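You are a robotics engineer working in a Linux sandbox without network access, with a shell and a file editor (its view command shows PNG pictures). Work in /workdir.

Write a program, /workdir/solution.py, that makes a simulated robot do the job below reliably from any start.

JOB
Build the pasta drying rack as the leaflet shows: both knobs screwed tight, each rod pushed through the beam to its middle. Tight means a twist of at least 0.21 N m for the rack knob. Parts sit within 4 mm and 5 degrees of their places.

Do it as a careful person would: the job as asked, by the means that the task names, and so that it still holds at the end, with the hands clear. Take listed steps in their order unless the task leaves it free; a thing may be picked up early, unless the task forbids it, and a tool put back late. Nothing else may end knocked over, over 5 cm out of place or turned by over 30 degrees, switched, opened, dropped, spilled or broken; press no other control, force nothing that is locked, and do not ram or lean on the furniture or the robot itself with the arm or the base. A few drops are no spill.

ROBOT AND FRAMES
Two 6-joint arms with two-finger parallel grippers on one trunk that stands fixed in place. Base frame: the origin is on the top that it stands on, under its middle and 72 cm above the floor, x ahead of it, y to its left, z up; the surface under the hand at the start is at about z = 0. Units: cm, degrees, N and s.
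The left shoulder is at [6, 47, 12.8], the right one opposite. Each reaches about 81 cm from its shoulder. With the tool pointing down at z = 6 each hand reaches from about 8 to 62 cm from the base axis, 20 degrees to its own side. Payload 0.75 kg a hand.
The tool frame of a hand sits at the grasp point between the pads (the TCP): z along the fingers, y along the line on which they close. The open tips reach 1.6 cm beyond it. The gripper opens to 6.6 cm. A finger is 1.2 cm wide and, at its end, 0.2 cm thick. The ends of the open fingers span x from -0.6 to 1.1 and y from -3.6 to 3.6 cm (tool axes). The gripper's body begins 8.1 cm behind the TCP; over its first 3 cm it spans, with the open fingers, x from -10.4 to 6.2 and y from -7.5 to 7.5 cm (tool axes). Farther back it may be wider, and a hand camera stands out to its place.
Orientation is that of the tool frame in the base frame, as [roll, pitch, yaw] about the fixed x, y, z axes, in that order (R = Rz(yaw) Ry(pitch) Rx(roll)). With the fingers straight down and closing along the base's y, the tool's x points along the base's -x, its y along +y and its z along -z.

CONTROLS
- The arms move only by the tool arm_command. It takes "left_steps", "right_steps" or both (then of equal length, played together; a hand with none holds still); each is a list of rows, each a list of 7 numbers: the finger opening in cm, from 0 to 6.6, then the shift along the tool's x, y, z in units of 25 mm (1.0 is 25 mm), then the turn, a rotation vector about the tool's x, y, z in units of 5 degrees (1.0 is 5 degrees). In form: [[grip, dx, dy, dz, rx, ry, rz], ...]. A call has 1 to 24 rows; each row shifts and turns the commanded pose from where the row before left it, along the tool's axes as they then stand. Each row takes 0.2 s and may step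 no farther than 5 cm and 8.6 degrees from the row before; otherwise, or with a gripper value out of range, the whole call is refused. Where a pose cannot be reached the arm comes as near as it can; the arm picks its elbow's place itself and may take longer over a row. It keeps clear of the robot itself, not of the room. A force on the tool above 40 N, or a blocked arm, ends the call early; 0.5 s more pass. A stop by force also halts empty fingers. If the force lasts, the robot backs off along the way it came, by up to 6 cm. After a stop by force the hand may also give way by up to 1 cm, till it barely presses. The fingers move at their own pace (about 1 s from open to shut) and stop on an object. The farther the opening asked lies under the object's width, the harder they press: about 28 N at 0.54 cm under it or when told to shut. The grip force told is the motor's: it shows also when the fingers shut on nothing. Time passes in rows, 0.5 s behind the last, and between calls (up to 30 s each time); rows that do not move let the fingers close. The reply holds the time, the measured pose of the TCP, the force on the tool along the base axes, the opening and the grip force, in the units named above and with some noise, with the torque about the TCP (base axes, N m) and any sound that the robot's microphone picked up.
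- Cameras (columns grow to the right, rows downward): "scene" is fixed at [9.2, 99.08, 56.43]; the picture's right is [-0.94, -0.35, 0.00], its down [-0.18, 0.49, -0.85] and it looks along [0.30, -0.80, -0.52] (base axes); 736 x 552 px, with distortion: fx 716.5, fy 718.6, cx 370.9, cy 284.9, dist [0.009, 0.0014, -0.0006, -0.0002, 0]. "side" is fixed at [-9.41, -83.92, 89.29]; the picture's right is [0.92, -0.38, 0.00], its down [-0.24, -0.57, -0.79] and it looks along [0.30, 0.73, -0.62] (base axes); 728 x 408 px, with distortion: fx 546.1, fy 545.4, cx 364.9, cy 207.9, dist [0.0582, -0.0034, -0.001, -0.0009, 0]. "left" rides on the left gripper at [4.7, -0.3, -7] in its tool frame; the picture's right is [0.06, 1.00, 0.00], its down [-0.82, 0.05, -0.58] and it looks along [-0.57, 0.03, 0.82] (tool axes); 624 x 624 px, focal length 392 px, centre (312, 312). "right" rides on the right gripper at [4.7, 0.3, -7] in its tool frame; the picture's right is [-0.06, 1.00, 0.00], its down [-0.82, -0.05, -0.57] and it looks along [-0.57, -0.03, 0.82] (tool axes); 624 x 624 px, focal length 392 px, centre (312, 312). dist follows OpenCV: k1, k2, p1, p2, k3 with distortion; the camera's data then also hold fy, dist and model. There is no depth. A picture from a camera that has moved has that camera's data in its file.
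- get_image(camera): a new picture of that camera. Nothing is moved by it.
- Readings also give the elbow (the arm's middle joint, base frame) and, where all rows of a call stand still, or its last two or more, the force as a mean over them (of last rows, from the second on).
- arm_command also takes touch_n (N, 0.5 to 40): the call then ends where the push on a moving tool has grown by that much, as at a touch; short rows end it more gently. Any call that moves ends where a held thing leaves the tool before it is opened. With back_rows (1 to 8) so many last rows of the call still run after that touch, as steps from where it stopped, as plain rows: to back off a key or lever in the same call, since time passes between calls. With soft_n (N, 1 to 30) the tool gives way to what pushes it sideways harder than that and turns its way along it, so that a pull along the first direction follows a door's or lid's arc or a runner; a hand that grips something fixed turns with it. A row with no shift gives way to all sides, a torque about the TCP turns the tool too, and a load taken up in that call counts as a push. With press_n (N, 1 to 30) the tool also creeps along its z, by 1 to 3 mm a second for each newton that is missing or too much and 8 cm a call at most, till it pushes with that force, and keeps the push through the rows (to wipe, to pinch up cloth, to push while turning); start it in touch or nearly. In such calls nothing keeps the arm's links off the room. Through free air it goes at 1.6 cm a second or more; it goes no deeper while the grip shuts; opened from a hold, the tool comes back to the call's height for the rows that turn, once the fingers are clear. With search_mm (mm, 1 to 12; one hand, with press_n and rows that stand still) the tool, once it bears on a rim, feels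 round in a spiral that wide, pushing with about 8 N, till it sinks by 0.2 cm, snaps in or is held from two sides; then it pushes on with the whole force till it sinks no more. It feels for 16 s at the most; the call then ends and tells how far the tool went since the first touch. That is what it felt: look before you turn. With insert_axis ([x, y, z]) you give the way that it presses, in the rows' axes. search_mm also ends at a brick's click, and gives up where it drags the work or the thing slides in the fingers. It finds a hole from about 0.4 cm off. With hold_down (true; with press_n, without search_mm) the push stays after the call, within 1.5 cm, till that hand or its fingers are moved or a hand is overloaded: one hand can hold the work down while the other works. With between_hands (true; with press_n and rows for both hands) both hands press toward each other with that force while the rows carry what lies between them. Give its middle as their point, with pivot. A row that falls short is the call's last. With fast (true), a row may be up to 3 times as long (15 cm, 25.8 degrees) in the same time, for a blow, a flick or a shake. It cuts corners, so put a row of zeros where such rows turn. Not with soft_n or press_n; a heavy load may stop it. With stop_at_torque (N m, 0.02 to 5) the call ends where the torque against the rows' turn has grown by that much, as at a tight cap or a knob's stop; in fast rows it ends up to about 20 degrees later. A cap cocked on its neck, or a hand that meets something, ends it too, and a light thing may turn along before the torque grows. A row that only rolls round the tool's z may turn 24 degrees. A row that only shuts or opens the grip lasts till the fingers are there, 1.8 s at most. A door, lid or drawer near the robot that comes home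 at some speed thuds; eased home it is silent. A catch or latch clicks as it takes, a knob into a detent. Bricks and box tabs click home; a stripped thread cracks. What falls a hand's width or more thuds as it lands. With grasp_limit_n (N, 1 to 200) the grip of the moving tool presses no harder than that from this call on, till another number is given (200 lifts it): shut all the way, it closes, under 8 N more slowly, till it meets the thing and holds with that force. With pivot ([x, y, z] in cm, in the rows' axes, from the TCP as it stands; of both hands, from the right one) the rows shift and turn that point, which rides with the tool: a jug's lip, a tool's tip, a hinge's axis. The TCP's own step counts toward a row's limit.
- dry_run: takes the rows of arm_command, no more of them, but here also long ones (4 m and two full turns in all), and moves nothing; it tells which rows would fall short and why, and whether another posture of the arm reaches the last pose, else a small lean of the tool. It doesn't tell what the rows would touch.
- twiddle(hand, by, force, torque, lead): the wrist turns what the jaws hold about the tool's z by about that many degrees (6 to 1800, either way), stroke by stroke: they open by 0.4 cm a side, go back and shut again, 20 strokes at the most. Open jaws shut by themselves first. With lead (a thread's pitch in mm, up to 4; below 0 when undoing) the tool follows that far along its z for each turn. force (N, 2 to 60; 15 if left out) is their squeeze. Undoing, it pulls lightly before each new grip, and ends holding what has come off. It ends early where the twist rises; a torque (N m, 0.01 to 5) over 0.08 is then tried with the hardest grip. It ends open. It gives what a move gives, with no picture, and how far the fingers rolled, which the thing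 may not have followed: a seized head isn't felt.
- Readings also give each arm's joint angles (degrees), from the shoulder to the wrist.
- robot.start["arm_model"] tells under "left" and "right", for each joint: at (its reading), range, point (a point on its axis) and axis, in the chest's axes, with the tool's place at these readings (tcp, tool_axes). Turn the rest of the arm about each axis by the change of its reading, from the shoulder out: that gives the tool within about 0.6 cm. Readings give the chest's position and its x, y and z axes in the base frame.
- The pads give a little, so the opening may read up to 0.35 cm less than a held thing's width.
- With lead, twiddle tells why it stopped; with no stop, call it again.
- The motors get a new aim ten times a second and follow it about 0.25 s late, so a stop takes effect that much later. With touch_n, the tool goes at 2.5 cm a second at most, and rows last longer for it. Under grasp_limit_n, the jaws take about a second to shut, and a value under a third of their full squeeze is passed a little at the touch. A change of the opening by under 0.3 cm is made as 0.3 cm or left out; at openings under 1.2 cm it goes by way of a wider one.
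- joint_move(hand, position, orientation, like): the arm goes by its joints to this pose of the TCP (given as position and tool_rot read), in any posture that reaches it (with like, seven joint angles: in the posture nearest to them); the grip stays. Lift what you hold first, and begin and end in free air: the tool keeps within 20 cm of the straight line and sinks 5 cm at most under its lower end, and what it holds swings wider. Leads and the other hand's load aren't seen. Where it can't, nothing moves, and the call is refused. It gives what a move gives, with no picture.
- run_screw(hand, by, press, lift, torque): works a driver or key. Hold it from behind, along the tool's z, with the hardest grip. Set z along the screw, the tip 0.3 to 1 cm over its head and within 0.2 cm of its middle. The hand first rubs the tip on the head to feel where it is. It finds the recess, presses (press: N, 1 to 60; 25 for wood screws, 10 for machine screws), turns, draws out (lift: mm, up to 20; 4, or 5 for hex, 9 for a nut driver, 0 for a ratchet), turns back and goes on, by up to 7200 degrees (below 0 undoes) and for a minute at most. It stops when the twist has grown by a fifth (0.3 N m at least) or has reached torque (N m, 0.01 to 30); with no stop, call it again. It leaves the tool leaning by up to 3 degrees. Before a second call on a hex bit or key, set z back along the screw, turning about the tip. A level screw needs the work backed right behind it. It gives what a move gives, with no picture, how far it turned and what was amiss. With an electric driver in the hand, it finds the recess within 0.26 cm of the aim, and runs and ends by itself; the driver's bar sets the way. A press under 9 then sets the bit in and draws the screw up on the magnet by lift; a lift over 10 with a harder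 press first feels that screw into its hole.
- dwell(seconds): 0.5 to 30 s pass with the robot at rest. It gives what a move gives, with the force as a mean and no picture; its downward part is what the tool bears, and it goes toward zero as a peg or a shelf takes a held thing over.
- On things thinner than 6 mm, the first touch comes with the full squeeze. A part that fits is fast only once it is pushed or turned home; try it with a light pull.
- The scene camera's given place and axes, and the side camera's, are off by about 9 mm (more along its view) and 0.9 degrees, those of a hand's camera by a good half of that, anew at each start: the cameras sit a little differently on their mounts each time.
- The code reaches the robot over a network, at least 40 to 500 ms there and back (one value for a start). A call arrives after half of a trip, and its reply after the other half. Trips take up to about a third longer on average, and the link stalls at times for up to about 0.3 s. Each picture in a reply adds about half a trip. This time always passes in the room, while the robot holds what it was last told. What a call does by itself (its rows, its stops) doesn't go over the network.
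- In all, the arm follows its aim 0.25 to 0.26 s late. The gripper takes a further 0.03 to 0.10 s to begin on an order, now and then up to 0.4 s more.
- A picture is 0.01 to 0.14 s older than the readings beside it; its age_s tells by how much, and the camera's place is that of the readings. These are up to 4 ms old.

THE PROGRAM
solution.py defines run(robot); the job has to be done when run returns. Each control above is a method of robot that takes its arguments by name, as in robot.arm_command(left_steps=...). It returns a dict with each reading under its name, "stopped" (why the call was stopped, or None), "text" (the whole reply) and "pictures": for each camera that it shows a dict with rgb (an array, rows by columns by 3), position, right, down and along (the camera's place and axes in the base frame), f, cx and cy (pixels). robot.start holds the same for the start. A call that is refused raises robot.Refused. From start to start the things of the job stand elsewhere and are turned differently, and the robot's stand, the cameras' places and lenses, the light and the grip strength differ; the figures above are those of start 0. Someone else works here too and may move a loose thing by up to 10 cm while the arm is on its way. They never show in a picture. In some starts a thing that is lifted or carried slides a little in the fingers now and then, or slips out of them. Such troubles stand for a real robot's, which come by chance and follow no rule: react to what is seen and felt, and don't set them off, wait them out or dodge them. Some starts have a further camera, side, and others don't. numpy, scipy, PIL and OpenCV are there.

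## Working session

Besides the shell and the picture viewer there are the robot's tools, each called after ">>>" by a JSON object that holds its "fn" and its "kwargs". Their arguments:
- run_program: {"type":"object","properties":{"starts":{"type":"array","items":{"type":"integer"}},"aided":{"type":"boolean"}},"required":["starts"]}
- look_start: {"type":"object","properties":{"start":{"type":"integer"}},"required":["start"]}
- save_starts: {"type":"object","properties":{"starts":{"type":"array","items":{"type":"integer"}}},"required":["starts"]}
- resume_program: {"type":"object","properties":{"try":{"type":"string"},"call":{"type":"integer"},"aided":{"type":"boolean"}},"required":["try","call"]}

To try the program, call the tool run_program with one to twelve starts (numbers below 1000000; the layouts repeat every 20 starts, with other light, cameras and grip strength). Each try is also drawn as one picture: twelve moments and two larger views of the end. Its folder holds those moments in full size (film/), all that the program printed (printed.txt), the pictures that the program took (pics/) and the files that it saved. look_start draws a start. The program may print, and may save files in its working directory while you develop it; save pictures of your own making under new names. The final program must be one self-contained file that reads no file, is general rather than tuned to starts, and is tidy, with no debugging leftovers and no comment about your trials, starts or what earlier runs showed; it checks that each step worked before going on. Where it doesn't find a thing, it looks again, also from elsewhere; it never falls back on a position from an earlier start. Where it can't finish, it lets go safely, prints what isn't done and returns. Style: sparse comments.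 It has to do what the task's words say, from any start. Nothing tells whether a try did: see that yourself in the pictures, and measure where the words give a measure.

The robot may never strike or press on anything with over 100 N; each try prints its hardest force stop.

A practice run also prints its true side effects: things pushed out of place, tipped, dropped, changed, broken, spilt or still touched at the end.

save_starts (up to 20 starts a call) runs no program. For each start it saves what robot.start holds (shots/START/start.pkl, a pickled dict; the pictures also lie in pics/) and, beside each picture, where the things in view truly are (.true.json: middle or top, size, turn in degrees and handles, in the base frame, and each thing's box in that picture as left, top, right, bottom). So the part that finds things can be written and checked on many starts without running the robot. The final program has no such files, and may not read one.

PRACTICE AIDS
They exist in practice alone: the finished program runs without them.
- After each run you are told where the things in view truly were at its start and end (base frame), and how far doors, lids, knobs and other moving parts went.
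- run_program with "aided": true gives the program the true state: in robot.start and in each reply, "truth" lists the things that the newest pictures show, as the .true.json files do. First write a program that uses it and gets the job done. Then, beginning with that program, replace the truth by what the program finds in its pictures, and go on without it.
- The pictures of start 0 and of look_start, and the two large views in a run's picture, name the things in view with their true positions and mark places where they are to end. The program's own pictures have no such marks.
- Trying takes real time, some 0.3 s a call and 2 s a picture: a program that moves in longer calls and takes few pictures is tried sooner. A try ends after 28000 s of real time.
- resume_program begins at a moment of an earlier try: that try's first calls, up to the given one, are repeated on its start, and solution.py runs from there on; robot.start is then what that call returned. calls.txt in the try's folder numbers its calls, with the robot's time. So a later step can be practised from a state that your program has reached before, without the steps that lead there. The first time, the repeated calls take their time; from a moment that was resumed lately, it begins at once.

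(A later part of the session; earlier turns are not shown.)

```bash
cd /workdir; ls -la . src dev runs; wc -l src/* dev/*.py; cat src/a_geometry.py src/b_shapes.py
```

```text
.:
total 36
drwxr-xr-x  8 agent agent 4096 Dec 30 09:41 .
drwxr-xr-x 22 root  root  4096 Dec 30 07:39 ..
drwxr-xr-x  3 agent agent 4096 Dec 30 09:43 dev
drwxr-xr-x  2 agent agent 4096 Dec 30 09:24 pics
drwxr-xr-x 12 agent agent 4096 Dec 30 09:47 runs
drwxr-xr-x 22 agent agent 4096 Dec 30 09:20 shots
-rw-r--r--  1 agent agent 1618 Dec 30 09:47 solution.py
drwxr-xr-x  2 agent agent 4096 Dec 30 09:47 src
drwxr-xr-x  3 agent agent 4096 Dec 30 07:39 start0

dev:
total 92
drwxr-xr-x 3 agent agent  4096 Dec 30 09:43 .
drwxr-xr-x 8 agent agent  4096 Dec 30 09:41 ..
drwxr-xr-x 2 agent agent  4096 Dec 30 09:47 __pycache__
-rw-r--r-- 1 agent agent 24360 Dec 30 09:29 ba.pkl
-rw-r--r-- 1 agent agent  3949 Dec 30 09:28 ba.py
-rw-r--r-- 1 agent agent  5292 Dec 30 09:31 fit.pkl
-rw-r--r-- 1 agent agent  2825 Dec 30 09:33 kit.py
-rw-r--r-- 1 agent agent  3579 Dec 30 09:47 lab.py
-rw-r--r-- 1 agent agent   404 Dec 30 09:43 m.py
-rw-r--r-- 1 agent agent   994 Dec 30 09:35 plot.py
-rw-r--r-- 1 agent agent   811 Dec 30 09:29 t1.py
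-rw-r--r-- 1 agent agent  3777 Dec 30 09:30 t2.py
-rw-r--r-- 1 agent agent  2163 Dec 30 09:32 t3.py
-rw-r--r-- 1 agent agent   427 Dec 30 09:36 t4.py
-rw-r--r-- 1 agent agent   199 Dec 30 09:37 t5.py
-rw-r--r-- 1 agent agent  1476 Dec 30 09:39 t6.py
-rw-r--r-- 1 agent agent  3874 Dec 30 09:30 vis.py

runs:
total 48
drwxr-xr-x 12 agent agent 4096 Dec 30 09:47 .
drwxr-xr-x  8 agent agent 4096 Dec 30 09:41 ..
drwxr-xr-x  4 agent agent 4096 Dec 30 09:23 002_start0
drwxr-xr-x  4 agent agent 4096 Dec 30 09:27 003_start0
drwxr-xr-x  4 agent agent 4096 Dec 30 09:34 004_start0
drwxr-xr-x  4 agent agent 4096 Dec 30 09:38 005_start0
drwxr-xr-x  4 agent agent 4096 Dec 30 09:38 005_start3
drwxr-xr-x  4 agent agent 4096 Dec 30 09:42 006_start0
drwxr-xr-x  4 agent agent 4096 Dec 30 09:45 007_start0
drwxr-xr-x  4 agent agent 4096 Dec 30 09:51 008_start0
drwxr-xr-x  4 agent agent 4096 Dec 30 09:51 008_start3
drwxr-xr-x  4 agent agent 4096 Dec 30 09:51 008_start5

src:
total 44
drwxr-xr-x 2 agent agent 4096 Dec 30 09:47 .
drwxr-xr-x 8 agent agent 4096 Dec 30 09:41 ..
-rw-r--r-- 1 agent agent 1708 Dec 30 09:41 a_geometry.py
-rw-r--r-- 1 agent agent 4513 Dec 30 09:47 b_shapes.py
-rw-r--r-- 1 agent agent 7645 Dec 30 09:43 c_vision.py
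-rw-r--r-- 1 agent agent 7571 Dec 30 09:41 d_arm.py
-rw-r--r-- 1 agent agent 5518 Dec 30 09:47 d_planning.py
   80 src/a_geometry.py
  108 src/b_shapes.py
  144 src/c_vision.py
  156 src/d_arm.py
  115 src/d_planning.py
   67 dev/ba.py
   54 dev/kit.py
   67 dev/lab.py
    8 dev/m.py
   15 dev/plot.py
   12 dev/t1.py
   63 dev/t2.py
   39 dev/t3.py
    7 dev/t4.py
    6 dev/t5.py
   25 dev/t6.py
   77 dev/vis.py
 1043 total
"""Builds the pasta drying rack: posts, beam, knobs, rods. Lengths in cm, angles in degrees."""
import itertools

import cv2
import numpy as np
from scipy.optimize import least_squares
from scipy.spatial.transform import Rotation

X, Y, Z = np.eye(3)
DOWN = np.diag([-1.0, 1.0, -1.0])
inv = np.linalg.inv
norm = np.linalg.norm


class Trouble(Exception):
    """A step did not work and may be tried again."""


def unit(v):
    return v / np.maximum(norm(v, axis=-1, keepdims=True), 1e-9)


def rot(vector):
    return cv2.Rodrigues(np.radians(np.asarray(vector, float)))[0]


def turn_of(R):
    return Rotation.from_matrix(R).as_rotvec(degrees=True)


def pose(R=None, p=(0, 0, 0)):
    M = np.eye(4)
    M[:3, :3] = np.eye(3) if R is None else R
    M[:3, 3] = p
    return M


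def shift(*p):
    return pose(None, np.ravel(p))


def twist(x):
    return pose(rot(x[3:]), x[:3])


def untwist(M):
    return np.r_[M[:3, 3], turn_of(M[:3, :3])]


def apply(M, P):
    return np.asarray(P) @ M[:3, :3].T + M[:3, 3]


def blend(A, B, s):
    return pose(rot(s * turn_of(B[:3, :3] @ A[:3, :3].T)) @ A[:3, :3], A[:3, 3] + s * (B - A)[:3, 3])


def square(R):
    u, _, v = np.linalg.svd(R)
    return u @ v


def heading(v):
    return np.degrees(np.arctan2(v[1], v[0]))


def angle(a, b):
    return np.degrees(np.arctan2(norm(np.cross(a, b)), np.dot(a, b)))


def spin(axis, degrees):
    """Rotation matrices about a base axis, for an array of angles."""
    a = np.radians(degrees)
    i, j = (axis + 1) % 3, (axis + 2) % 3
    R = np.zeros(np.shape(a) + (3, 3))
    R[..., axis, axis] = 1
    R[..., i, i] = R[..., j, j] = np.cos(a)
    R[..., j, i] = np.sin(a)
    R[..., i, j] = -np.sin(a)
    return R


# Outlines. A row holds: point, tangent, the normals of the two faces that meet, rounding, kind.

WOOD, SOCKET, HOLE, ROUND, RIM, STEEL = range(6)


def edge(a, b, rounding, n1, n2, kind, step=0.4):
    count = max(4, int(norm(b - a) / step))
    points = a + np.outer((np.arange(count) + 0.5) / count, b - a)
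    return np.hstack([points, np.tile(np.r_[unit(b - a), n1, n2, rounding, kind], (count, 1))])


def box_outline(size, rounding, centre=(0, 0, 0)):
    half, axes, rows = np.array(size) / 2 - rounding, np.eye(3), []
    for k, s, t in itertools.product(range(3), (-1, 1), (-1, 1)):
        n1, n2 = s * axes[k - 1], t * axes[k - 2]
        middle, along = centre + half * (n1 + n2), half * axes[k]
        rows.append(edge(middle - along, middle + along, rounding, n1, n2, WOOD, 0.4 if half[k] > 3 else 0.2))
    return np.vstack(rows)


def socket_outline(centre):
    rows = []
    for n in (X, -X, Y, -Y):
        middle, along = centre - n * 1.33 - Z * 0.2, np.cross(n, Z) * 0.9
        rows.append(edge(middle - along, middle + along, 0.2, Z, n, SOCKET, 0.15))
    return np.vstack(rows)


def ring(centre, axis, radius, kind, rounding=0.0, count=16):
    u = unit(np.cross(axis, [0.3, 0.5, 0.8]))
    a = np.arange(count) * 2 * np.pi / count
    out = np.outer(np.cos(a), u) + np.outer(np.sin(a), np.cross(axis, u))
    return np.hstack([centre + radius * out, np.cross(axis, out), np.tile(axis, (count, 1)),
                      -out if kind == HOLE else out, np.tile([rounding, kind], (count, 1))])


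def cylinder_outline(a, b, radius, kind, step=0.4):
    return np.vstack([edge(a, b, radius, 0 * X, 0 * X, kind, step), edge(b, a, radius, 0 * X, 0 * X, kind, step)])


def contour(rows, eye):
    """The outline's points as seen from eye, their outward normals, and which of them show."""
    point, tangent, n1, n2, rounding, kind = rows[:, :3], rows[:, 3:6], rows[:, 6:9], rows[:, 9:12], rows[:, 12], rows[:, 13]
    sight = unit(eye - point)
    out = unit(np.cross(tangent, sight))
    out[np.sum(out * (n2 + n1 * (kind != HOLE)[:, None]), 1) < 0] *= -1
    face1, face2 = np.sum(sight * n1, 1), np.sum(sight * n2, 1)
    shows = (np.sum(out * n1, 1) > -0.01) & (np.sum(out * n2, 1) > -0.01)
    shows = np.where(kind == HOLE, face1 > 0.72, shows)
    shows &= (kind != SOCKET) | (face1 > 0.3) & (face2 < -0.1)
    return point + rounding[:, None] * out, out, shows


SOCKET_Y, SOCKET_DEPTH = 14.0, 2.1
POST_LENGTH, STUD_LENGTH = 22.0, 3.9
HOLE_YS = 3.6 * np.arange(-3, 4)
ROD_LENGTH = 24.0

SIZES = {"base": (11, 32, 2.6), "beam": (2.8, 32, 2.8), "post": (2.2, 2.2, POST_LENGTH),
         "rod": (ROD_LENGTH, 1, 1), "knob": (3, 3, 2.4)}
OUTLINES = {
    "base": np.vstack([box_outline(SIZES["base"], 0.4)] +
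                      [socket_outline(s * SOCKET_Y * Y + 1.3 * Z) for s in (-1, 1)]),
    "beam": np.vstack([box_outline(SIZES["beam"], 0.2)] +
                      [ring(s * SOCKET_Y * Y + 1.29 * n, n, 0.365, HOLE) for s in (-1, 1) for n in (Z, -Z)] +
                      [ring(y * Y + 1.285 * n, n, 0.535, HOLE) for y in HOLE_YS for n in (X, -X)]),
    "post": box_outline(SIZES["post"], 0.15),
    "rod": np.vstack([cylinder_outline(-11.8 * X, 11.8 * X, 0.5, ROUND)] +
                     [ring(11.9 * n, n, 0.4, RIM, 0.1) for n in (X, -X)]),
}


class Part:
    """A rigid part: lying in the room, or held, when its place is kept in the tool's frame."""

    def __init__(self, kind, place):
        self.kind, self.place, self.holder = kind, place, None
        self.half = np.array(SIZES[kind]) / 2
        self.outline = OUTLINES.get(kind)

    @property
    def pose(self):
        return self.holder.tool @ self.place if self.holder else self.place

    @pose.setter
    def pose(self, M):
        self.place = inv(self.holder.tool) @ M if self.holder else M

    @property
    def box(self):
        stud = Z * STUD_LENGTH / 2 * (self.kind == "post")
        return self.pose @ shift(stud), self.half + stud

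    def hand_to(self, arm):
        M = self.pose
        self.holder = arm
        self.pose = M

    def hides(self, eye, points):
        """Which of the points lie behind this part."""
        back = inv(self.pose)
        eye, ray = apply(back, eye), apply(back, points) - apply(back, eye)
        ray[np.abs(ray) < 1e-9] = 1e-9
        t = (np.array([-1, 1])[:, None, None] * (self.half + 0.1) - eye) / ray
        enter, leave = t.min(0).max(1), t.max(0).min(1)
        return (enter < leave) & (leave > 0) & (enter < 1 - 0.3 / norm(ray, axis=1))
```

```bash
cd /workdir; cat src/c_vision.py src/d_arm.py
```

```text
# Seeing

# One finger as the hand camera sees it, in the tool's frame with y counted from its pad.
FINGER = np.array([[0.8, 0, 1.65], [-0.2, 0, 1.65], [-2.2, 0.5, -5.5], [-2.2, 0.5, -9],
                   [-2.2, 12, -9], [1.4, 12, -2.4], [1.4, 3.0, -2.4], [0.8, 0.2, 1.65]])


def sample(image, pixels):
    pixels = pixels.astype(np.float32)
    return cv2.remap(image, pixels[..., 0], pixels[..., 1], cv2.INTER_LINEAR)


class View:
    """One picture of a hand camera."""

    def __init__(self, arm, picture):
        self.arm, self.joints, self.rgb = arm, arm.read_joints, picture["rgb"]
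        axes = square(np.column_stack([picture["right"], picture["down"], picture["along"]]))
        self.read_pose = pose(axes, picture["position"])
        self.pose = arm.camera_pose(self)
        self.focus, self.centre = picture["f"], np.array([picture["cx"], picture["cy"]]) - 0.5
        red, green, blue = cv2.split(cv2.GaussianBlur(self.rgb.astype(np.float32), (0, 0), 0.7))
        self.grey = (red + green + blue) / 3
        self.chroma = (red - blue) / (red + blue + 20)
        self.red = (red - green) / (red + green + 20)
        glare = np.clip((red - 225) / 25, 0, 1)
        self.wood = np.clip((self.chroma - 0.07) / 0.16 + 0.7 * glare, 0, 1)
        self.warmth = red - blue + 25 * glare
        self.free = self.clear_of_fingers(arm)

    def clear_of_fingers(self, arm):
        free = np.ones(self.grey.shape, np.uint8)
        for side in (-1, 1):
            corners = self.project(apply(arm.tool, (FINGER + Y * arm.width / 2) * [1, side, 1]))
            cv2.fillPoly(free, [corners.round().astype(np.int32)], 0)
        margin = 9 if arm.calibrated else 41
        return cv2.erode(free, np.ones((margin, margin), np.uint8)).astype(np.float32)

    def pixels(self, P):
        return self.focus * P[..., :2] / np.maximum(P[..., 2:], 0.5) + self.centre

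    def project(self, points):
        return self.pixels(apply(inv(self.pose), points))

    def rays(self, pixels):
        flat = (np.asarray(pixels, float) - self.centre) / self.focus
        return unit(np.concatenate([flat, np.ones_like(flat[..., :1])], -1) @ self.pose[:3, :3].T)

    def seek(self, pixels, normals, kinds, reach):
        """Offsets along the normals to the picture's edges; where one was found; where one could be."""
        offsets = np.arange(-reach - 3, reach + 3.01, 0.5)
        grid = pixels[:, None] + normals[:, None] * offsets[:, None]
        across = normals[:, None, ::-1] * [1, -1]

        def fall(image, span, scale=lambda p: p):
            profile = scale(sum(sample(image, grid + k * across) for k in (-1, 0, 1)) / 3)
            return np.pad(profile[:, :-2 * span] - profile[:, 2 * span:], ((0, 0), (span, span)))

        dark = np.isin(kinds, (SOCKET, HOLE))[:, None]
        coarse = np.where(dark, 1.5 * fall(self.grey, 3, lambda p: np.log(p + 20)), fall(self.wood, 3))
        fine = np.where(dark, fall(self.grey, 2), fall(self.warmth, 2))
        free = sample(self.free, grid) > 0.99
        free = np.pad(free[:, :-12] & free[:, 6:-6] & free[:, 12:], ((0, 0), (6, 6)))
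        rows = np.arange(len(pixels))
        k = np.argmax(coarse * free * np.exp(-0.5 * (offsets / (0.8 * reach)) ** 2), 1)
        open_view = free[:, len(offsets) // 2]
        found = open_view & free[rows, k] & (coarse[rows, k] > 0.2)
        k = np.argmax(np.where(np.abs(np.arange(len(offsets)) - k[:, None]) <= 3, fine, -1e9), 1)
        k = np.clip(k, 1, len(offsets) - 2)
        before, peak, after = (fine[rows, k + d] for d in (-1, 0, 1))
        found &= (peak > before) & (peak >= after)
        return offsets[k] + 0.25 * (before - after) / np.where(found, before - 2 * peak + after, -1), found, open_view

    def edges_of(self, part, others, reach):
        """The part's outline rows that should show, with the edge points and normals found for them."""
        M = inv(self.pose) @ part.pose
        points, out, shows = contour(part.outline, inv(M)[:3, 3])
        P = apply(M, points)
        shows &= (P[:, 2] > 2) & np.all(np.abs(self.pixels(P) - self.centre) < self.centre - 3, 1)
        for other in others:
            if other is not part:
                shows &= ~other.hides(self.pose[:3, 3], apply(part.pose, points))
        rows, P, out = part.outline[shows], P[shows], out[shows] @ M[:3, :3].T
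        if not len(rows):
            return rows, P[:, :2], P[:, :2], 0
        pixels = self.pixels(P)
        normals = unit(self.pixels(P + 0.01 * rows[:, 3:6] @ M[:3, :3].T) - pixels)[:, ::-1] * [1, -1]
        normals[np.sum((self.pixels(P + 0.01 * out) - pixels) * normals, 1) < 0] *= -1
        offsets, found, open_view = self.seek(pixels, normals, rows[:, 13], reach)
        return rows[found], (pixels + normals * offsets[:, None])[found], normals[found], open_view.sum()


def misfit(view, part, rows, targets, normals):
    """Distances of the outline from its edge points, and their slopes for a twist of part and camera."""
    M = inv(view.pose) @ part.pose
    points = contour(rows, inv(M)[:3, 3])[0]
    P = apply(M, points)
    depth = np.maximum(P[:, 2:], 0.5)
    slope = view.focus / depth * np.c_[normals, -np.sum(normals * P[:, :2] / depth, 1)]
    local = slope @ M[:3, :3]
    return (np.sum((view.pixels(P) - targets) * normals, 1),
            np.c_[local, np.radians(np.cross(points, local))], -np.c_[slope, np.radians(np.cross(P, slope))])


FIXED = (1e-4,) * 6
STEADY = (0.04,) * 3 + (0.06,) * 3


class Fit:
    """Moves parts and cameras, each within its spread, till the outlines lie on the pictures' edges."""

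    def __init__(self, views, spreads, others=(), camera=STEADY, reaches=(12, 8, 5, 3, 3)):
        parts = list(spreads)
        things = parts + list(views)
        priors = [thing.pose for thing in things]
        weights = 1 / np.square(np.concatenate([spreads[p] for p in parts] + [camera] * len(views)))
        for reach in reaches:
            found = {(i, j): view.edges_of(part, [*parts, *others], reach)
                     for i, part in enumerate(parts) for j, view in enumerate(views, len(parts))}
            for scale in np.array([0.8, 0.4, 0.25, 0.17]) * reach:
                drift = np.concatenate([untwist(inv(prior) @ thing.pose) for prior, thing in zip(priors, things)])
                hessian, gradient = np.diag(weights), weights * drift
                self.matched, self.expected = {p: [] for p in parts}, dict.fromkeys(parts, 0)
                for (i, j), (rows, targets, normals, expected) in found.items():
                    error, *slopes = misfit(things[j], parts[i], rows, targets, normals)
                    slopes, block = np.hstack(slopes), np.r_[6 * i:6 * i + 6, 6 * j:6 * j + 6]
                    weight = 1 / (1 + (error / scale) ** 2) ** 2 / (1 + scale ** 2)
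                    hessian[np.ix_(block, block)] += slopes.T @ (slopes * weight[:, None])
                    gradient[block] += slopes.T @ (weight * error)
                    self.matched[parts[i]].append(rows[np.abs(error) < 1.0])
                    self.expected[parts[i]] += expected
                for thing, x in zip(things, np.linalg.solve(hessian, -gradient).reshape(-1, 6)):
                    thing.pose = thing.pose @ twist(x)
        self.matched = {p: np.vstack(rows) for p, rows in self.matched.items()}
        covariance = inv(hessian)
        self.covariance = {thing: covariance[6 * i:6 * i + 6, 6 * i:6 * i + 6] for i, thing in enumerate(things)}

    def share(self, part):
        return len(self.matched[part]) / max(self.expected[part], 30)

    def doubt(self, part):
        return np.sqrt(np.diag(self.covariance[part]))


# Arms

class Arm:
    """One arm. Poses are true poses: the readings corrected by the joints' biases, found by calibration."""

    def __init__(self, cell, name):
        self.cell, self.name = cell, name
        model = cell.robot.start["arm_model"][name]
        self.used = [0, 1, 3, 4, 5, 6]
        shoulder, elbow, wrist = np.array(model["point"])[[1, 3, 5]]
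        self.shoulder = shoulder + cell.robot.start["chest position"]
        self.lengths = norm([elbow - shoulder, wrist - elbow, model["tcp"] - wrist], axis=1)
        self.signs = np.array([model["axis"][0][2], 1, 1] * 2).round()
        self.signs[5] = self.signs[0]
        self.limits = np.array(model["range"])[self.used]
        upper = rot(-Z * self.signs[0] * model["at"][0]) @ (elbow - shoulder)
        self.crook = np.degrees(np.arctan2(upper[0], upper[2])) - model["at"][1]
        self.bias, self.mount, self.calibrated = np.zeros(6), np.eye(4), False
        self.grip = min(6.6, cell.reading[name + "_width"])
        self.refresh()

    def refresh(self):
        reading = self.cell.reading
        self.read_joints = np.array(reading[self.name + "_joint angles"])[self.used] * self.signs
        self.read_tool = pose(Rotation.from_euler("xyz", reading[self.name + "_tool_rot"], degrees=True).as_matrix(),
                              reading[self.name + "_position"])
        self.width = reading[self.name + "_width"]
        self.force = np.array(reading[self.name + "_force"])
        self.joints = self.read_joints + self.bias
        self.tool = self.correction(self.read_joints) @ self.read_tool

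    def links(self, q):
        """Elbow, wrist and tool pose, for one posture or an array of them."""
        q = np.moveaxis(np.asarray(q, float), -1, 0)
        plane = spin(2, q[0])
        elbow = self.shoulder + self.lengths[0] * (plane @ spin(1, q[1] + self.crook))[..., 2]
        fore = plane @ spin(1, q[1] + q[2])
        wrist = elbow + self.lengths[1] * fore[..., 2]
        tool = np.zeros(wrist.shape[:-1] + (4, 4))
        tool[..., :3, :3] = fore @ spin(2, q[3]) @ spin(1, q[4]) @ spin(2, q[5])
        tool[..., :3, 3] = wrist + self.lengths[2] * tool[..., :3, 2]
        tool[..., 3, 3] = 1
        return elbow, wrist, tool

    def tool_at(self, q):
        return self.links(q)[2]

    def posture(self, tool):
        """The joint angles for a tool pose, elbow up and wrist bent; None where it is out of reach."""
        upper, fore, hand = self.lengths
        wrist = tool[:3, 3] - hand * tool[:3, 2] - self.shoulder
        far = norm(wrist)
        if not 12 < far < upper + fore - 0.2:
            return None
        lean = angle(Z, wrist) - np.degrees(np.arccos((upper ** 2 + far ** 2 - fore ** 2) / (2 * upper * far)))
        bend = 180 - np.degrees(np.arccos((upper ** 2 + fore ** 2 - far ** 2) / (2 * upper * fore)))
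        R = (spin(2, heading(wrist)) @ spin(1, lean + bend)).T @ tool[:3, :3]
        q = np.array([heading(wrist), lean - self.crook, bend + self.crook,
                      heading(R[:, 2]), angle(Z, R[:, 2]), heading([-R[2, 0], R[2, 1]])])
        return q if self.slack(q) > 0 else None

    def slack(self, q):
        """Degrees from the nearest joint limit, or from a straight wrist or elbow."""
        q = q - self.bias
        return min(np.min(q - self.limits[:, 0]) - 3, np.min(self.limits[:, 1] - q) - 3, q[..., 4].min() - 14,
                   q[..., 2].min() - self.crook - 10)

    def correction(self, read_joints, bias=None):
        true, read = self.tool_at([read_joints + (self.bias if bias is None else bias), read_joints])
        return true @ inv(read)

    def camera_pose(self, view):
        return self.correction(view.joints) @ view.read_pose @ self.mount

    def look(self):
        return View(self, self.cell.robot.get_image(camera=self.name)["pictures"][self.name])

    def rows_through(self, tools):
        """Command rows that lead from the present pose through the given ones."""
        rows, last = [], self.read_tool
        for tool in tools:
            q = self.posture(tool)
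            goal = inv(self.correction(self.read_joints if q is None else q - self.bias)) @ tool
            x = untwist(inv(last) @ goal)
            count = int(max(norm(x[:3]) / 4.9, norm(x[3:]) / 8.5)) + 1
            for after in [blend(last, goal, (k + 1) / count) for k in range(count)]:
                x = untwist(inv(last) @ after)
                rows.append([self.grip, *x[:3] / 2.5, *x[3:] / 5])
                last = after
        return rows

    def send(self, rows, **options):
        for first in range(0, len(rows), 24):
            steps = np.round(rows[first:first + 24], 4).tolist()
            stopped = self.cell.call("arm_command", **{self.name + "_steps": steps}, **options)["stopped"]
            if stopped:
                return stopped
        return None

    def move(self, goal, speed=2.0, **options):
        """Straight to a pose, by at most speed cm a row."""
        x = untwist(inv(self.tool) @ goal)
        count = int(max(norm(x[:3]) / speed, norm(x[3:]) / (3 * speed))) + 1
        return self.send(self.rows_through([blend(self.tool, goal, (k + 1) / count) for k in range(count)]), **options)

    def follow(self, path):
        """Along straight lines in joint space."""
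        tools = []
        for a, b in zip([self.joints] + path, path):
            ends = self.tool_at(np.linspace(a, b, 9))
            count = int(max(np.abs(b - a).max() / 6, norm(np.diff(ends[:, :3, 3], axis=0), axis=1).sum() / 3)) + 2
            s = np.arange(1, count + 1) / count
            tools += list(self.tool_at(a + np.outer(s - 0.1 * np.sin(2 * np.pi * s), b - a)))
        return self.send(self.rows_through(tools))

    def settle(self, goal, point=(0, 0, 0), within=0.08, tries=10):
        """Nudges the hand till a point of the tool's frame is where it would be at the goal."""
        for _ in range(tries):
            miss = apply(goal, point) - apply(self.tool, point)
            askew = turn_of(goal[:3, :3] @ self.tool[:3, :3].T)
            if norm(miss) < within and norm(askew) < 0.6:
                return True
            R = rot(askew * (0.7 if norm(askew) > 0.3 else 0)) @ self.tool[:3, :3]
            self.move(pose(R, apply(self.tool, point) + 0.8 * miss - R @ point))
        return False

    def jaws(self, opening, **options):
        self.grip = opening
        self.send([[opening, 0, 0, 0, 0, 0, 0]], **options)


def calibrate(arms, sightings, base):
    """Joint biases, camera mounts and the base's place, from where the cameras stood relative to the base."""
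    start = base.pose

    def unpack(x):
        return {arm: x[3 + 12 * i:15 + 12 * i] for i, arm in enumerate(arms)}, start @ twist([x[0], x[1], 0, 0, 0, x[2]])

    def residuals(x):
        own, place = unpack(x)
        out = [x / np.r_[20, 20, 40, ([2.5] * 6 + [0.5] * 6) * len(arms)]]
        for view, seen, whiten in sightings:
            a = own[view.arm]
            camera = view.arm.correction(view.joints, a[:6]) @ view.read_pose @ twist(a[6:])
            out.append(whiten @ untwist(inv(place @ seen) @ camera))
        return np.concatenate(out)

    guess = np.concatenate([np.zeros(3)] + [np.r_[arm.bias, untwist(arm.mount)] for arm in arms])
    result = least_squares(residuals, guess, loss="soft_l1", f_scale=2.0, x_scale="jac", max_nfev=40)
    own, base.pose = unpack(result.x)
    for arm, a in own.items():
        arm.bias, arm.mount = a[:6], twist(a[6:])
        arm.refresh()
    return norm(result.fun[len(guess):].reshape(-1, 6), axis=1)
```

```bash
cd /workdir; cat src/d_planning.py dev/lab.py dev/m.py dev/plot.py solution.py
```

```text
# Keeping clear. Arms and loads are balls (x, y, z, radius); everything else is boxes.

FINGER_BALLS = np.array([[0.0, 0.1, 1.35, 0.25], [0.6, 0.1, 1.35, 0.25], [-0.2, 0.4, 0.3, 0.4], [0.7, 0.4, 0.3, 0.4],
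                         [-0.5, 0.9, -1.3, 0.8], [0.7, 0.9, -1.3, 0.8], [-0.9, 1.6, -3.3, 1.3], [0.8, 1.6, -3.3, 1.3],
                         [-0.9, 2.0, -5.3, 1.5], [0.8, 2.0, -5.3, 1.5]])
HAND_BALLS = np.array([[0, y, -7.4, 1.9] for y in (-6, -3, 0, 3, 6)] +
                      [[0, 0, -10.5, 3.7], [0, 0, -14, 3.4], [0, 0, -17, 3.3],
                       [-8.2, 0, -11.6, 3.1], [-4.8, 0, -11.6, 2.2], [5.0, 0, -7.8, 1.6]])


def box_distance(M, half, balls):
    d = np.abs(apply(inv(M), balls[..., :3])) - half
    return norm(np.maximum(d, 0), axis=-1) + np.minimum(d.max(-1), 0) - balls[..., 3]


def ball_distance(a, b):
    return (norm(a[..., :, None, :3] - b[..., None, :, :3], axis=-1) - a[..., :, None, 3] - b[..., None, :, 3]).min((-1, -2))


def part_balls(part):
    k = np.argmax(part.half)
    radius = np.sort(part.half)[1] * (1.0 if part.kind in ("rod", "knob") else 1.3)
    reach = part.half[k] - radius
    along = np.linspace(-reach, reach + STUD_LENGTH * (part.kind == "post"), int(reach) + 1)
    return np.c_[np.outer(along, np.eye(3)[k]), np.full(len(along), radius)]


def moved(M, balls):
    centres = np.einsum("...ij,nj->...ni", M[..., :3, :3], balls[:, :3]) + M[..., None, :3, 3]
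    return np.concatenate([centres, np.broadcast_to(balls[:, 3:], centres.shape[:-1] + (1,))], -1)


def hand_balls(opening):
    finger = FINGER_BALLS + [0, opening / 2, 0, 0]
    return np.vstack([finger, finger * [1, -1, 1, 1], HAND_BALLS])


def link_balls(a, b):
    centres = a[..., None, :] + np.linspace(0, 1, 7)[:, None] * (b - a)[..., None, :]
    return np.concatenate([centres, np.full(centres.shape[:-1] + (1,), 3.4)], -1)


class Room:
    """What is known to stand on the table, and ways for the arms between it."""

    def __init__(self, arms):
        self.arms, self.parts, self.fixtures = arms, [], {}
        self.random = np.random.default_rng(0)
        self.fixtures["mast"] = (shift(-2, 0, 30), np.array([6, 4.5, 30]))
        for arm in arms:
            self.fixtures[arm.name] = (shift(arm.shoulder * [1, 1, 0]), np.array([7, 7, 9]))

    def load(self, arm):
        return [part for part in self.parts if part.holder is arm]

    def balls(self, arm, q, opening=None, skip=()):
        elbow, wrist, tool = arm.links(q)
        hand = [hand_balls(arm.width if opening is None else opening)]
        hand += [moved(part.place, part_balls(part)) for part in self.load(arm) if part not in skip]
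        return moved(tool, np.vstack(hand)), link_balls(elbow, wrist), link_balls(arm.shoulder + 0 * elbow, elbow)

    def clearance(self, arm, q, opening=None, skip=(), table=True):
        """The least gap around the arm and its load, for one posture or an array of them."""
        hand, fore, upper = self.balls(arm, q, opening, skip)
        body = np.concatenate([hand, fore], -2)
        boxes = [box for name, box in self.fixtures.items() if name not in skip]
        boxes += [part.box for part in self.parts if part.holder is None and part not in skip]
        gaps = [box_distance(M, half, body).min(-1) for M, half in boxes] + [ball_distance(hand, upper)]
        if table:
            gaps.append((body[..., 2] - body[..., 3]).min(-1))
        for other in self.arms:
            if other is not arm and other not in skip:
                gaps.append(ball_distance(body, np.vstack(self.balls(other, other.joints, None, skip))) - 1)
        return np.min(gaps, 0)

    def route(self, arm, goal, skip=(), margin=2.5):
        """Postures that lead to the goal in straight, clear legs."""
        start = arm.joints
        ends = [(q, self.clearance(arm, q, skip=skip)) for q in (start, goal)]

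        def clear(a, b):
            qs = np.linspace(a, b, int(np.abs(b - a).max() / 2) + 2)
            need = np.min([gap - 0.3 + 0.1 * np.abs(qs - q).max(1) for q, gap in ends], 0)
            return np.all(self.clearance(arm, qs, skip=skip) > np.minimum(need, margin))

        if clear(start, goal):
            return [goal]
        trees, best = [[[start]], [[goal]]], []
        for k in range(900):
            spread = np.array([1, 1, 1, 1.5, 1.2, 1.5]) * min(10 + k / 5, 40)
            via = start + self.random.random() * (goal - start) + self.random.normal(size=6) * spread
            if arm.slack(via) < 3 or self.clearance(arm, via, skip=skip) < margin:
                continue
            legs = [next((path + [via] for path in sorted(tree, key=lambda p: norm(p[-1] - via) + 30 * len(p))[:3]
                          if clear(path[-1], via)), None) for tree in trees]
            if all(legs):
                best.append(legs[0] + legs[1][-2::-1])
                if len(best) == 5:
                    break
            else:
                for tree, leg in zip(trees, legs):
                    tree += [leg] if leg else []
        if not best:
            raise Trouble(f"no clear way for the {arm.name} arm")
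        return min(best, key=lambda path: norm(np.diff(path, axis=0), axis=1).sum())[1:]

    def travel(self, arm, tool, skip=()):
        goal = arm.posture(tool)
        if goal is None:
            raise Trouble(f"the {arm.name} arm cannot reach {tool[:3, 3].round()}")
        stopped = arm.follow(self.route(arm, goal, skip))
        if stopped:
            raise Trouble(f"the {arm.name} arm was stopped: {stopped}")
import glob, pickle, os
exec(''.join(open(f).read() for f in sorted(glob.glob('/workdir/src/[a-d]_*.py'))))
np.set_printoptions(suppress=True,linewidth=160,precision=2)
class Cell:
    def __init__(s,robot):
        s.robot=robot; s.reading=robot.start; s.arms=[]
        s.left=Arm(s,'left'); s.right=Arm(s,'right'); s.arms=[s.left,s.right]; s.room=Room(s.arms); s.room.fixtures['leaflet']=(pose(rot(-45*Y),[50,0,0])@shift(0,0,-30),np.array([60,100,30]))
    def call(s,name,**kw):
        s.reading=getattr(s.robot,name)(**kw)
        if s.reading['stopped']: print('STOPPED',s.reading['stopped'])
        for a in s.arms: a.refresh()
        return s.reading
CAM=np.array([4.7,0,-7])
def aimed(target,dist,yaw,pitch,roll=0,off=15):
    R=rot([0,0,yaw])@rot([0,pitch,0])@rot([roll,0,0])@DOWN
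    return pose(R,np.array(target)-dist*R@rot(-off*Y)@Z-R@CAM)
def overlay(view,parts,name=None,mask=True):
    im=view.rgb[:,:,::-1].copy()
    if mask: im[cv2.morphologyEx(view.free,cv2.MORPH_GRADIENT,np.ones((2,2)))>0]=(255,0,255)
    for p in parts:
        P,_,ok=contour(p.outline,apply(inv(p.pose),view.pose[:3,3])); W=apply(p.pose,P[ok])
        W=W[apply(inv(view.pose),W)[:,2]>1]
        for u in view.project(W): cv2.circle(im,tuple(int(a) for a in np.clip(u*16,-1e5,1e5)),10,(0,255,0),-1,cv2.LINE_AA,4)
    if name: cv2.imwrite(name,im)
    return im
def truth(r,name): return [t for t in r['truth'] if name in t['name']]
def calib(c,base):
    S=[]
    def sight(arm,tool):
        q=arm.posture(tool)
        if q is None: print('unreachable'); return
        arm.follow([q]); arm.move(tool); v=arm.look()
        best=None; P0=v.pose
        for dx,dy in [(0,0)]+([] if sum(s[0].arm is arm for s in S)>1 else list(itertools.product((-3,0,3),(-3,0,3)))):
            v.pose=P0@twist([0,0,0,dx,dy,0])
            f=Fit([v],{base:FIXED},camera=(1,1,1,3,3,3),reaches=(24,16,10,6,3,3))
            if best is None or f.share(base)>best[0]: best=(f.share(base),v.pose,f.covariance[v])
        sh,v.pose,cov=best
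        print(arm.name,'share %.2f'%sh,untwist(inv(P0)@v.pose),np.sqrt(np.diag(cov)))
        if sh>0.5:
            S.append((v,inv(base.pose)@v.pose,np.linalg.cholesky(inv(cov+np.diag(np.square(STEADY)))).T))
            c.res=calibrate(c.arms,S,base)
    B=base.pose[:3,3]+1.3*Z
    for yaw,pitch,roll,d in [(0,0,0,32),(0,-30,0,30),(-45,15,0,30),(-90,-20,0,32),(0,-10,-25,24),(30,10,15,24)]:
        sight(c.left,aimed(B,d,yaw,pitch,roll))
    c.left.follow([c.left.posture(pose(DOWN,[28,45,28]))])
    for yaw,pitch,roll,d in [(0,0,25,32),(30,-30,20,30),(90,-30,0,32),(60,-10,0,30),(90,-50,0,28),(0,-10,45,28)]:
        sight(c.right,aimed(B-5*Y,d,yaw,pitch,roll))
    print(c.res)
    for a in c.arms: a.calibrated=True; print(a.name,a.bias,untwist(a.mount))
    print('base',untwist(base.pose))
    return S
def loadcal(c,f):
    cal,B=pickle.load(open(f,'rb'))
    for a,(b,m) in zip(c.arms,cal): a.bias,a.mount,a.calibrated=b,m,True; a.refresh()
    return Part('base',B)
def goto(a,tool):
    q=a.posture(tool); assert q is not None, 'unreachable'
    a.follow([q]); a.move(tool)
FREE=(1,1,1,8,8,8)
def tr(c,cam,*names):
    r=c.robot.get_image(camera=cam)
    for n in names:
        for t in truth(r,n): print('   truth',t['name'],t['centre'],t['yaw'],t['tilt'],t['foot_top_z'])
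    return r['pictures'][cam]
def rd(c,a,tag=''):
    print(tag,'tcp',a.tool[:3,3],'F',a.force,'tq',c.reading[a.name+'_wrist_torque'],'w',a.width,c.reading[a.name+'_grasp_force'],[l for l in c.reading['text'].split('\n') if not l.startswith(('left','right','t:','chest'))])
import sys,cv2,numpy as np
from plot import grid
n=int(sys.argv[1]); sc=float(sys.argv[2])
ims=[cv2.imread(f) for f in sys.argv[3:]]
h,w=int(ims[0].shape[0]*sc),int(ims[0].shape[1]*sc)
ims=[cv2.resize(i,(w,h),interpolation=cv2.INTER_AREA if sc<1 else cv2.INTER_CUBIC) for i in ims]
for i,f in zip(ims,sys.argv[3:]): cv2.putText(i,f.split('/')[-1][:-4],(4,h-8),0,.5,(255,255,0),1,cv2.LINE_AA)
grid(ims,n)
import cv2, numpy as np
COL=[(200,0,0),(0,0,220),(0,150,0),(0,140,220),(180,0,180),(120,120,0),(0,0,0)]
def panel(series,title='',w=520,h=300,x=None):
    im=np.full((h,w,3),255,np.uint8); a=np.concatenate([np.ravel(s) for s in series]); lo,hi=a.min(),a.max(); hi+=1e-6
    for v in np.linspace(lo,hi,5):
        y=int(h-15-(v-lo)/(hi-lo)*(h-45)); cv2.line(im,(45,y),(w,y),(220,220,220)); cv2.putText(im,f'{v:.2f}',(0,y+4),0,.4,(0,0,0))
    for k,s in enumerate(series):
        xs=np.arange(len(s)) if x is None else np.array(x)-x[0]
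        p=np.c_[50+xs/max(xs.max(),1e-9)*(w-60),h-15-(np.array(s)-lo)/(hi-lo)*(h-45)].astype(int)
        cv2.polylines(im,[p],False,COL[k%7],1,cv2.LINE_AA)
        for u in p: cv2.circle(im,tuple(u),2,COL[k%7],-1)
    cv2.putText(im,title,(50,16),0,.5,(0,0,0)); return im
def grid(ims,n,path='/workdir/pics/a.png'):
    ims=list(ims)+[np.zeros_like(ims[0])]*(-len(ims)%n)
    cv2.imwrite(path,np.vstack([np.hstack(ims[i:i+n]) for i in range(0,len(ims),n)]))
import sys; sys.path.insert(0,'/workdir/dev')
from lab import *
def run(robot):
    c=Cell(robot); t=truth(robot.start,'rack base')[0]; L,R=c.arms
    base=Part('base',pose(rot(Z*((t['yaw']+180)%180-90)),t['centre'])); true=base.pose
    c.right.follow([c.right.posture(pose(DOWN,[28,-20,22]))])
    calib(c,base)
    c.room.fixtures['stuff']=(shift(35,10,0),np.array([25,60,3])); c.room.fixtures['press']=(shift(35,-55,0),np.array([20,26,13]))
    rng=np.random.default_rng(1); log=[]
    for arm,other,park in ((R,L,[28,50,28]),(L,R,[28,-30,28])):
        c.room.travel(other,pose(DOWN,park))
        Q=[]
        while len(Q)<24:
            Rm=Rotation.random(random_state=rng).as_matrix(); d=Rm@rot(-12*Y)@Z
            if d[2]>-0.3 or (len(Q)%3 and Rm[2,2]<-0.6): continue
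            tool=pose(Rm,base.pose[:3,3]+rng.uniform(-6,6)*Y-d*rng.uniform(20,32)-Rm@CAM); q=arm.posture(tool)
            if q is not None and arm.slack(q)>3 and c.room.clearance(arm,q)>3: Q.append(q)
        while Q:
            q=Q.pop(int(np.argmin([norm(q-arm.joints) for q in Q])))
            try: c.room.travel(arm,arm.tool_at(q))
            except Trouble as e: print(e); continue
            c.call('dwell',seconds=0.5)
            v=arm.look(); P0=v.pose
            f=Fit([v],{base:FIXED},camera=(1,1,1,3,3,3),reaches=(12,8,5,3,3))
            log.append(dict(arm=arm.name,joints=v.joints,read=v.read_pose,seen=inv(base.pose)@v.pose,cov=f.covariance[v],share=f.share(base),n=len(f.matched[base]),pred=inv(base.pose)@P0,force=arm.force,miss=arm.joints-q,rgb=v.rgb))
    pickle.dump((log,true,robot.start),open('log.pkl','wb'))
```

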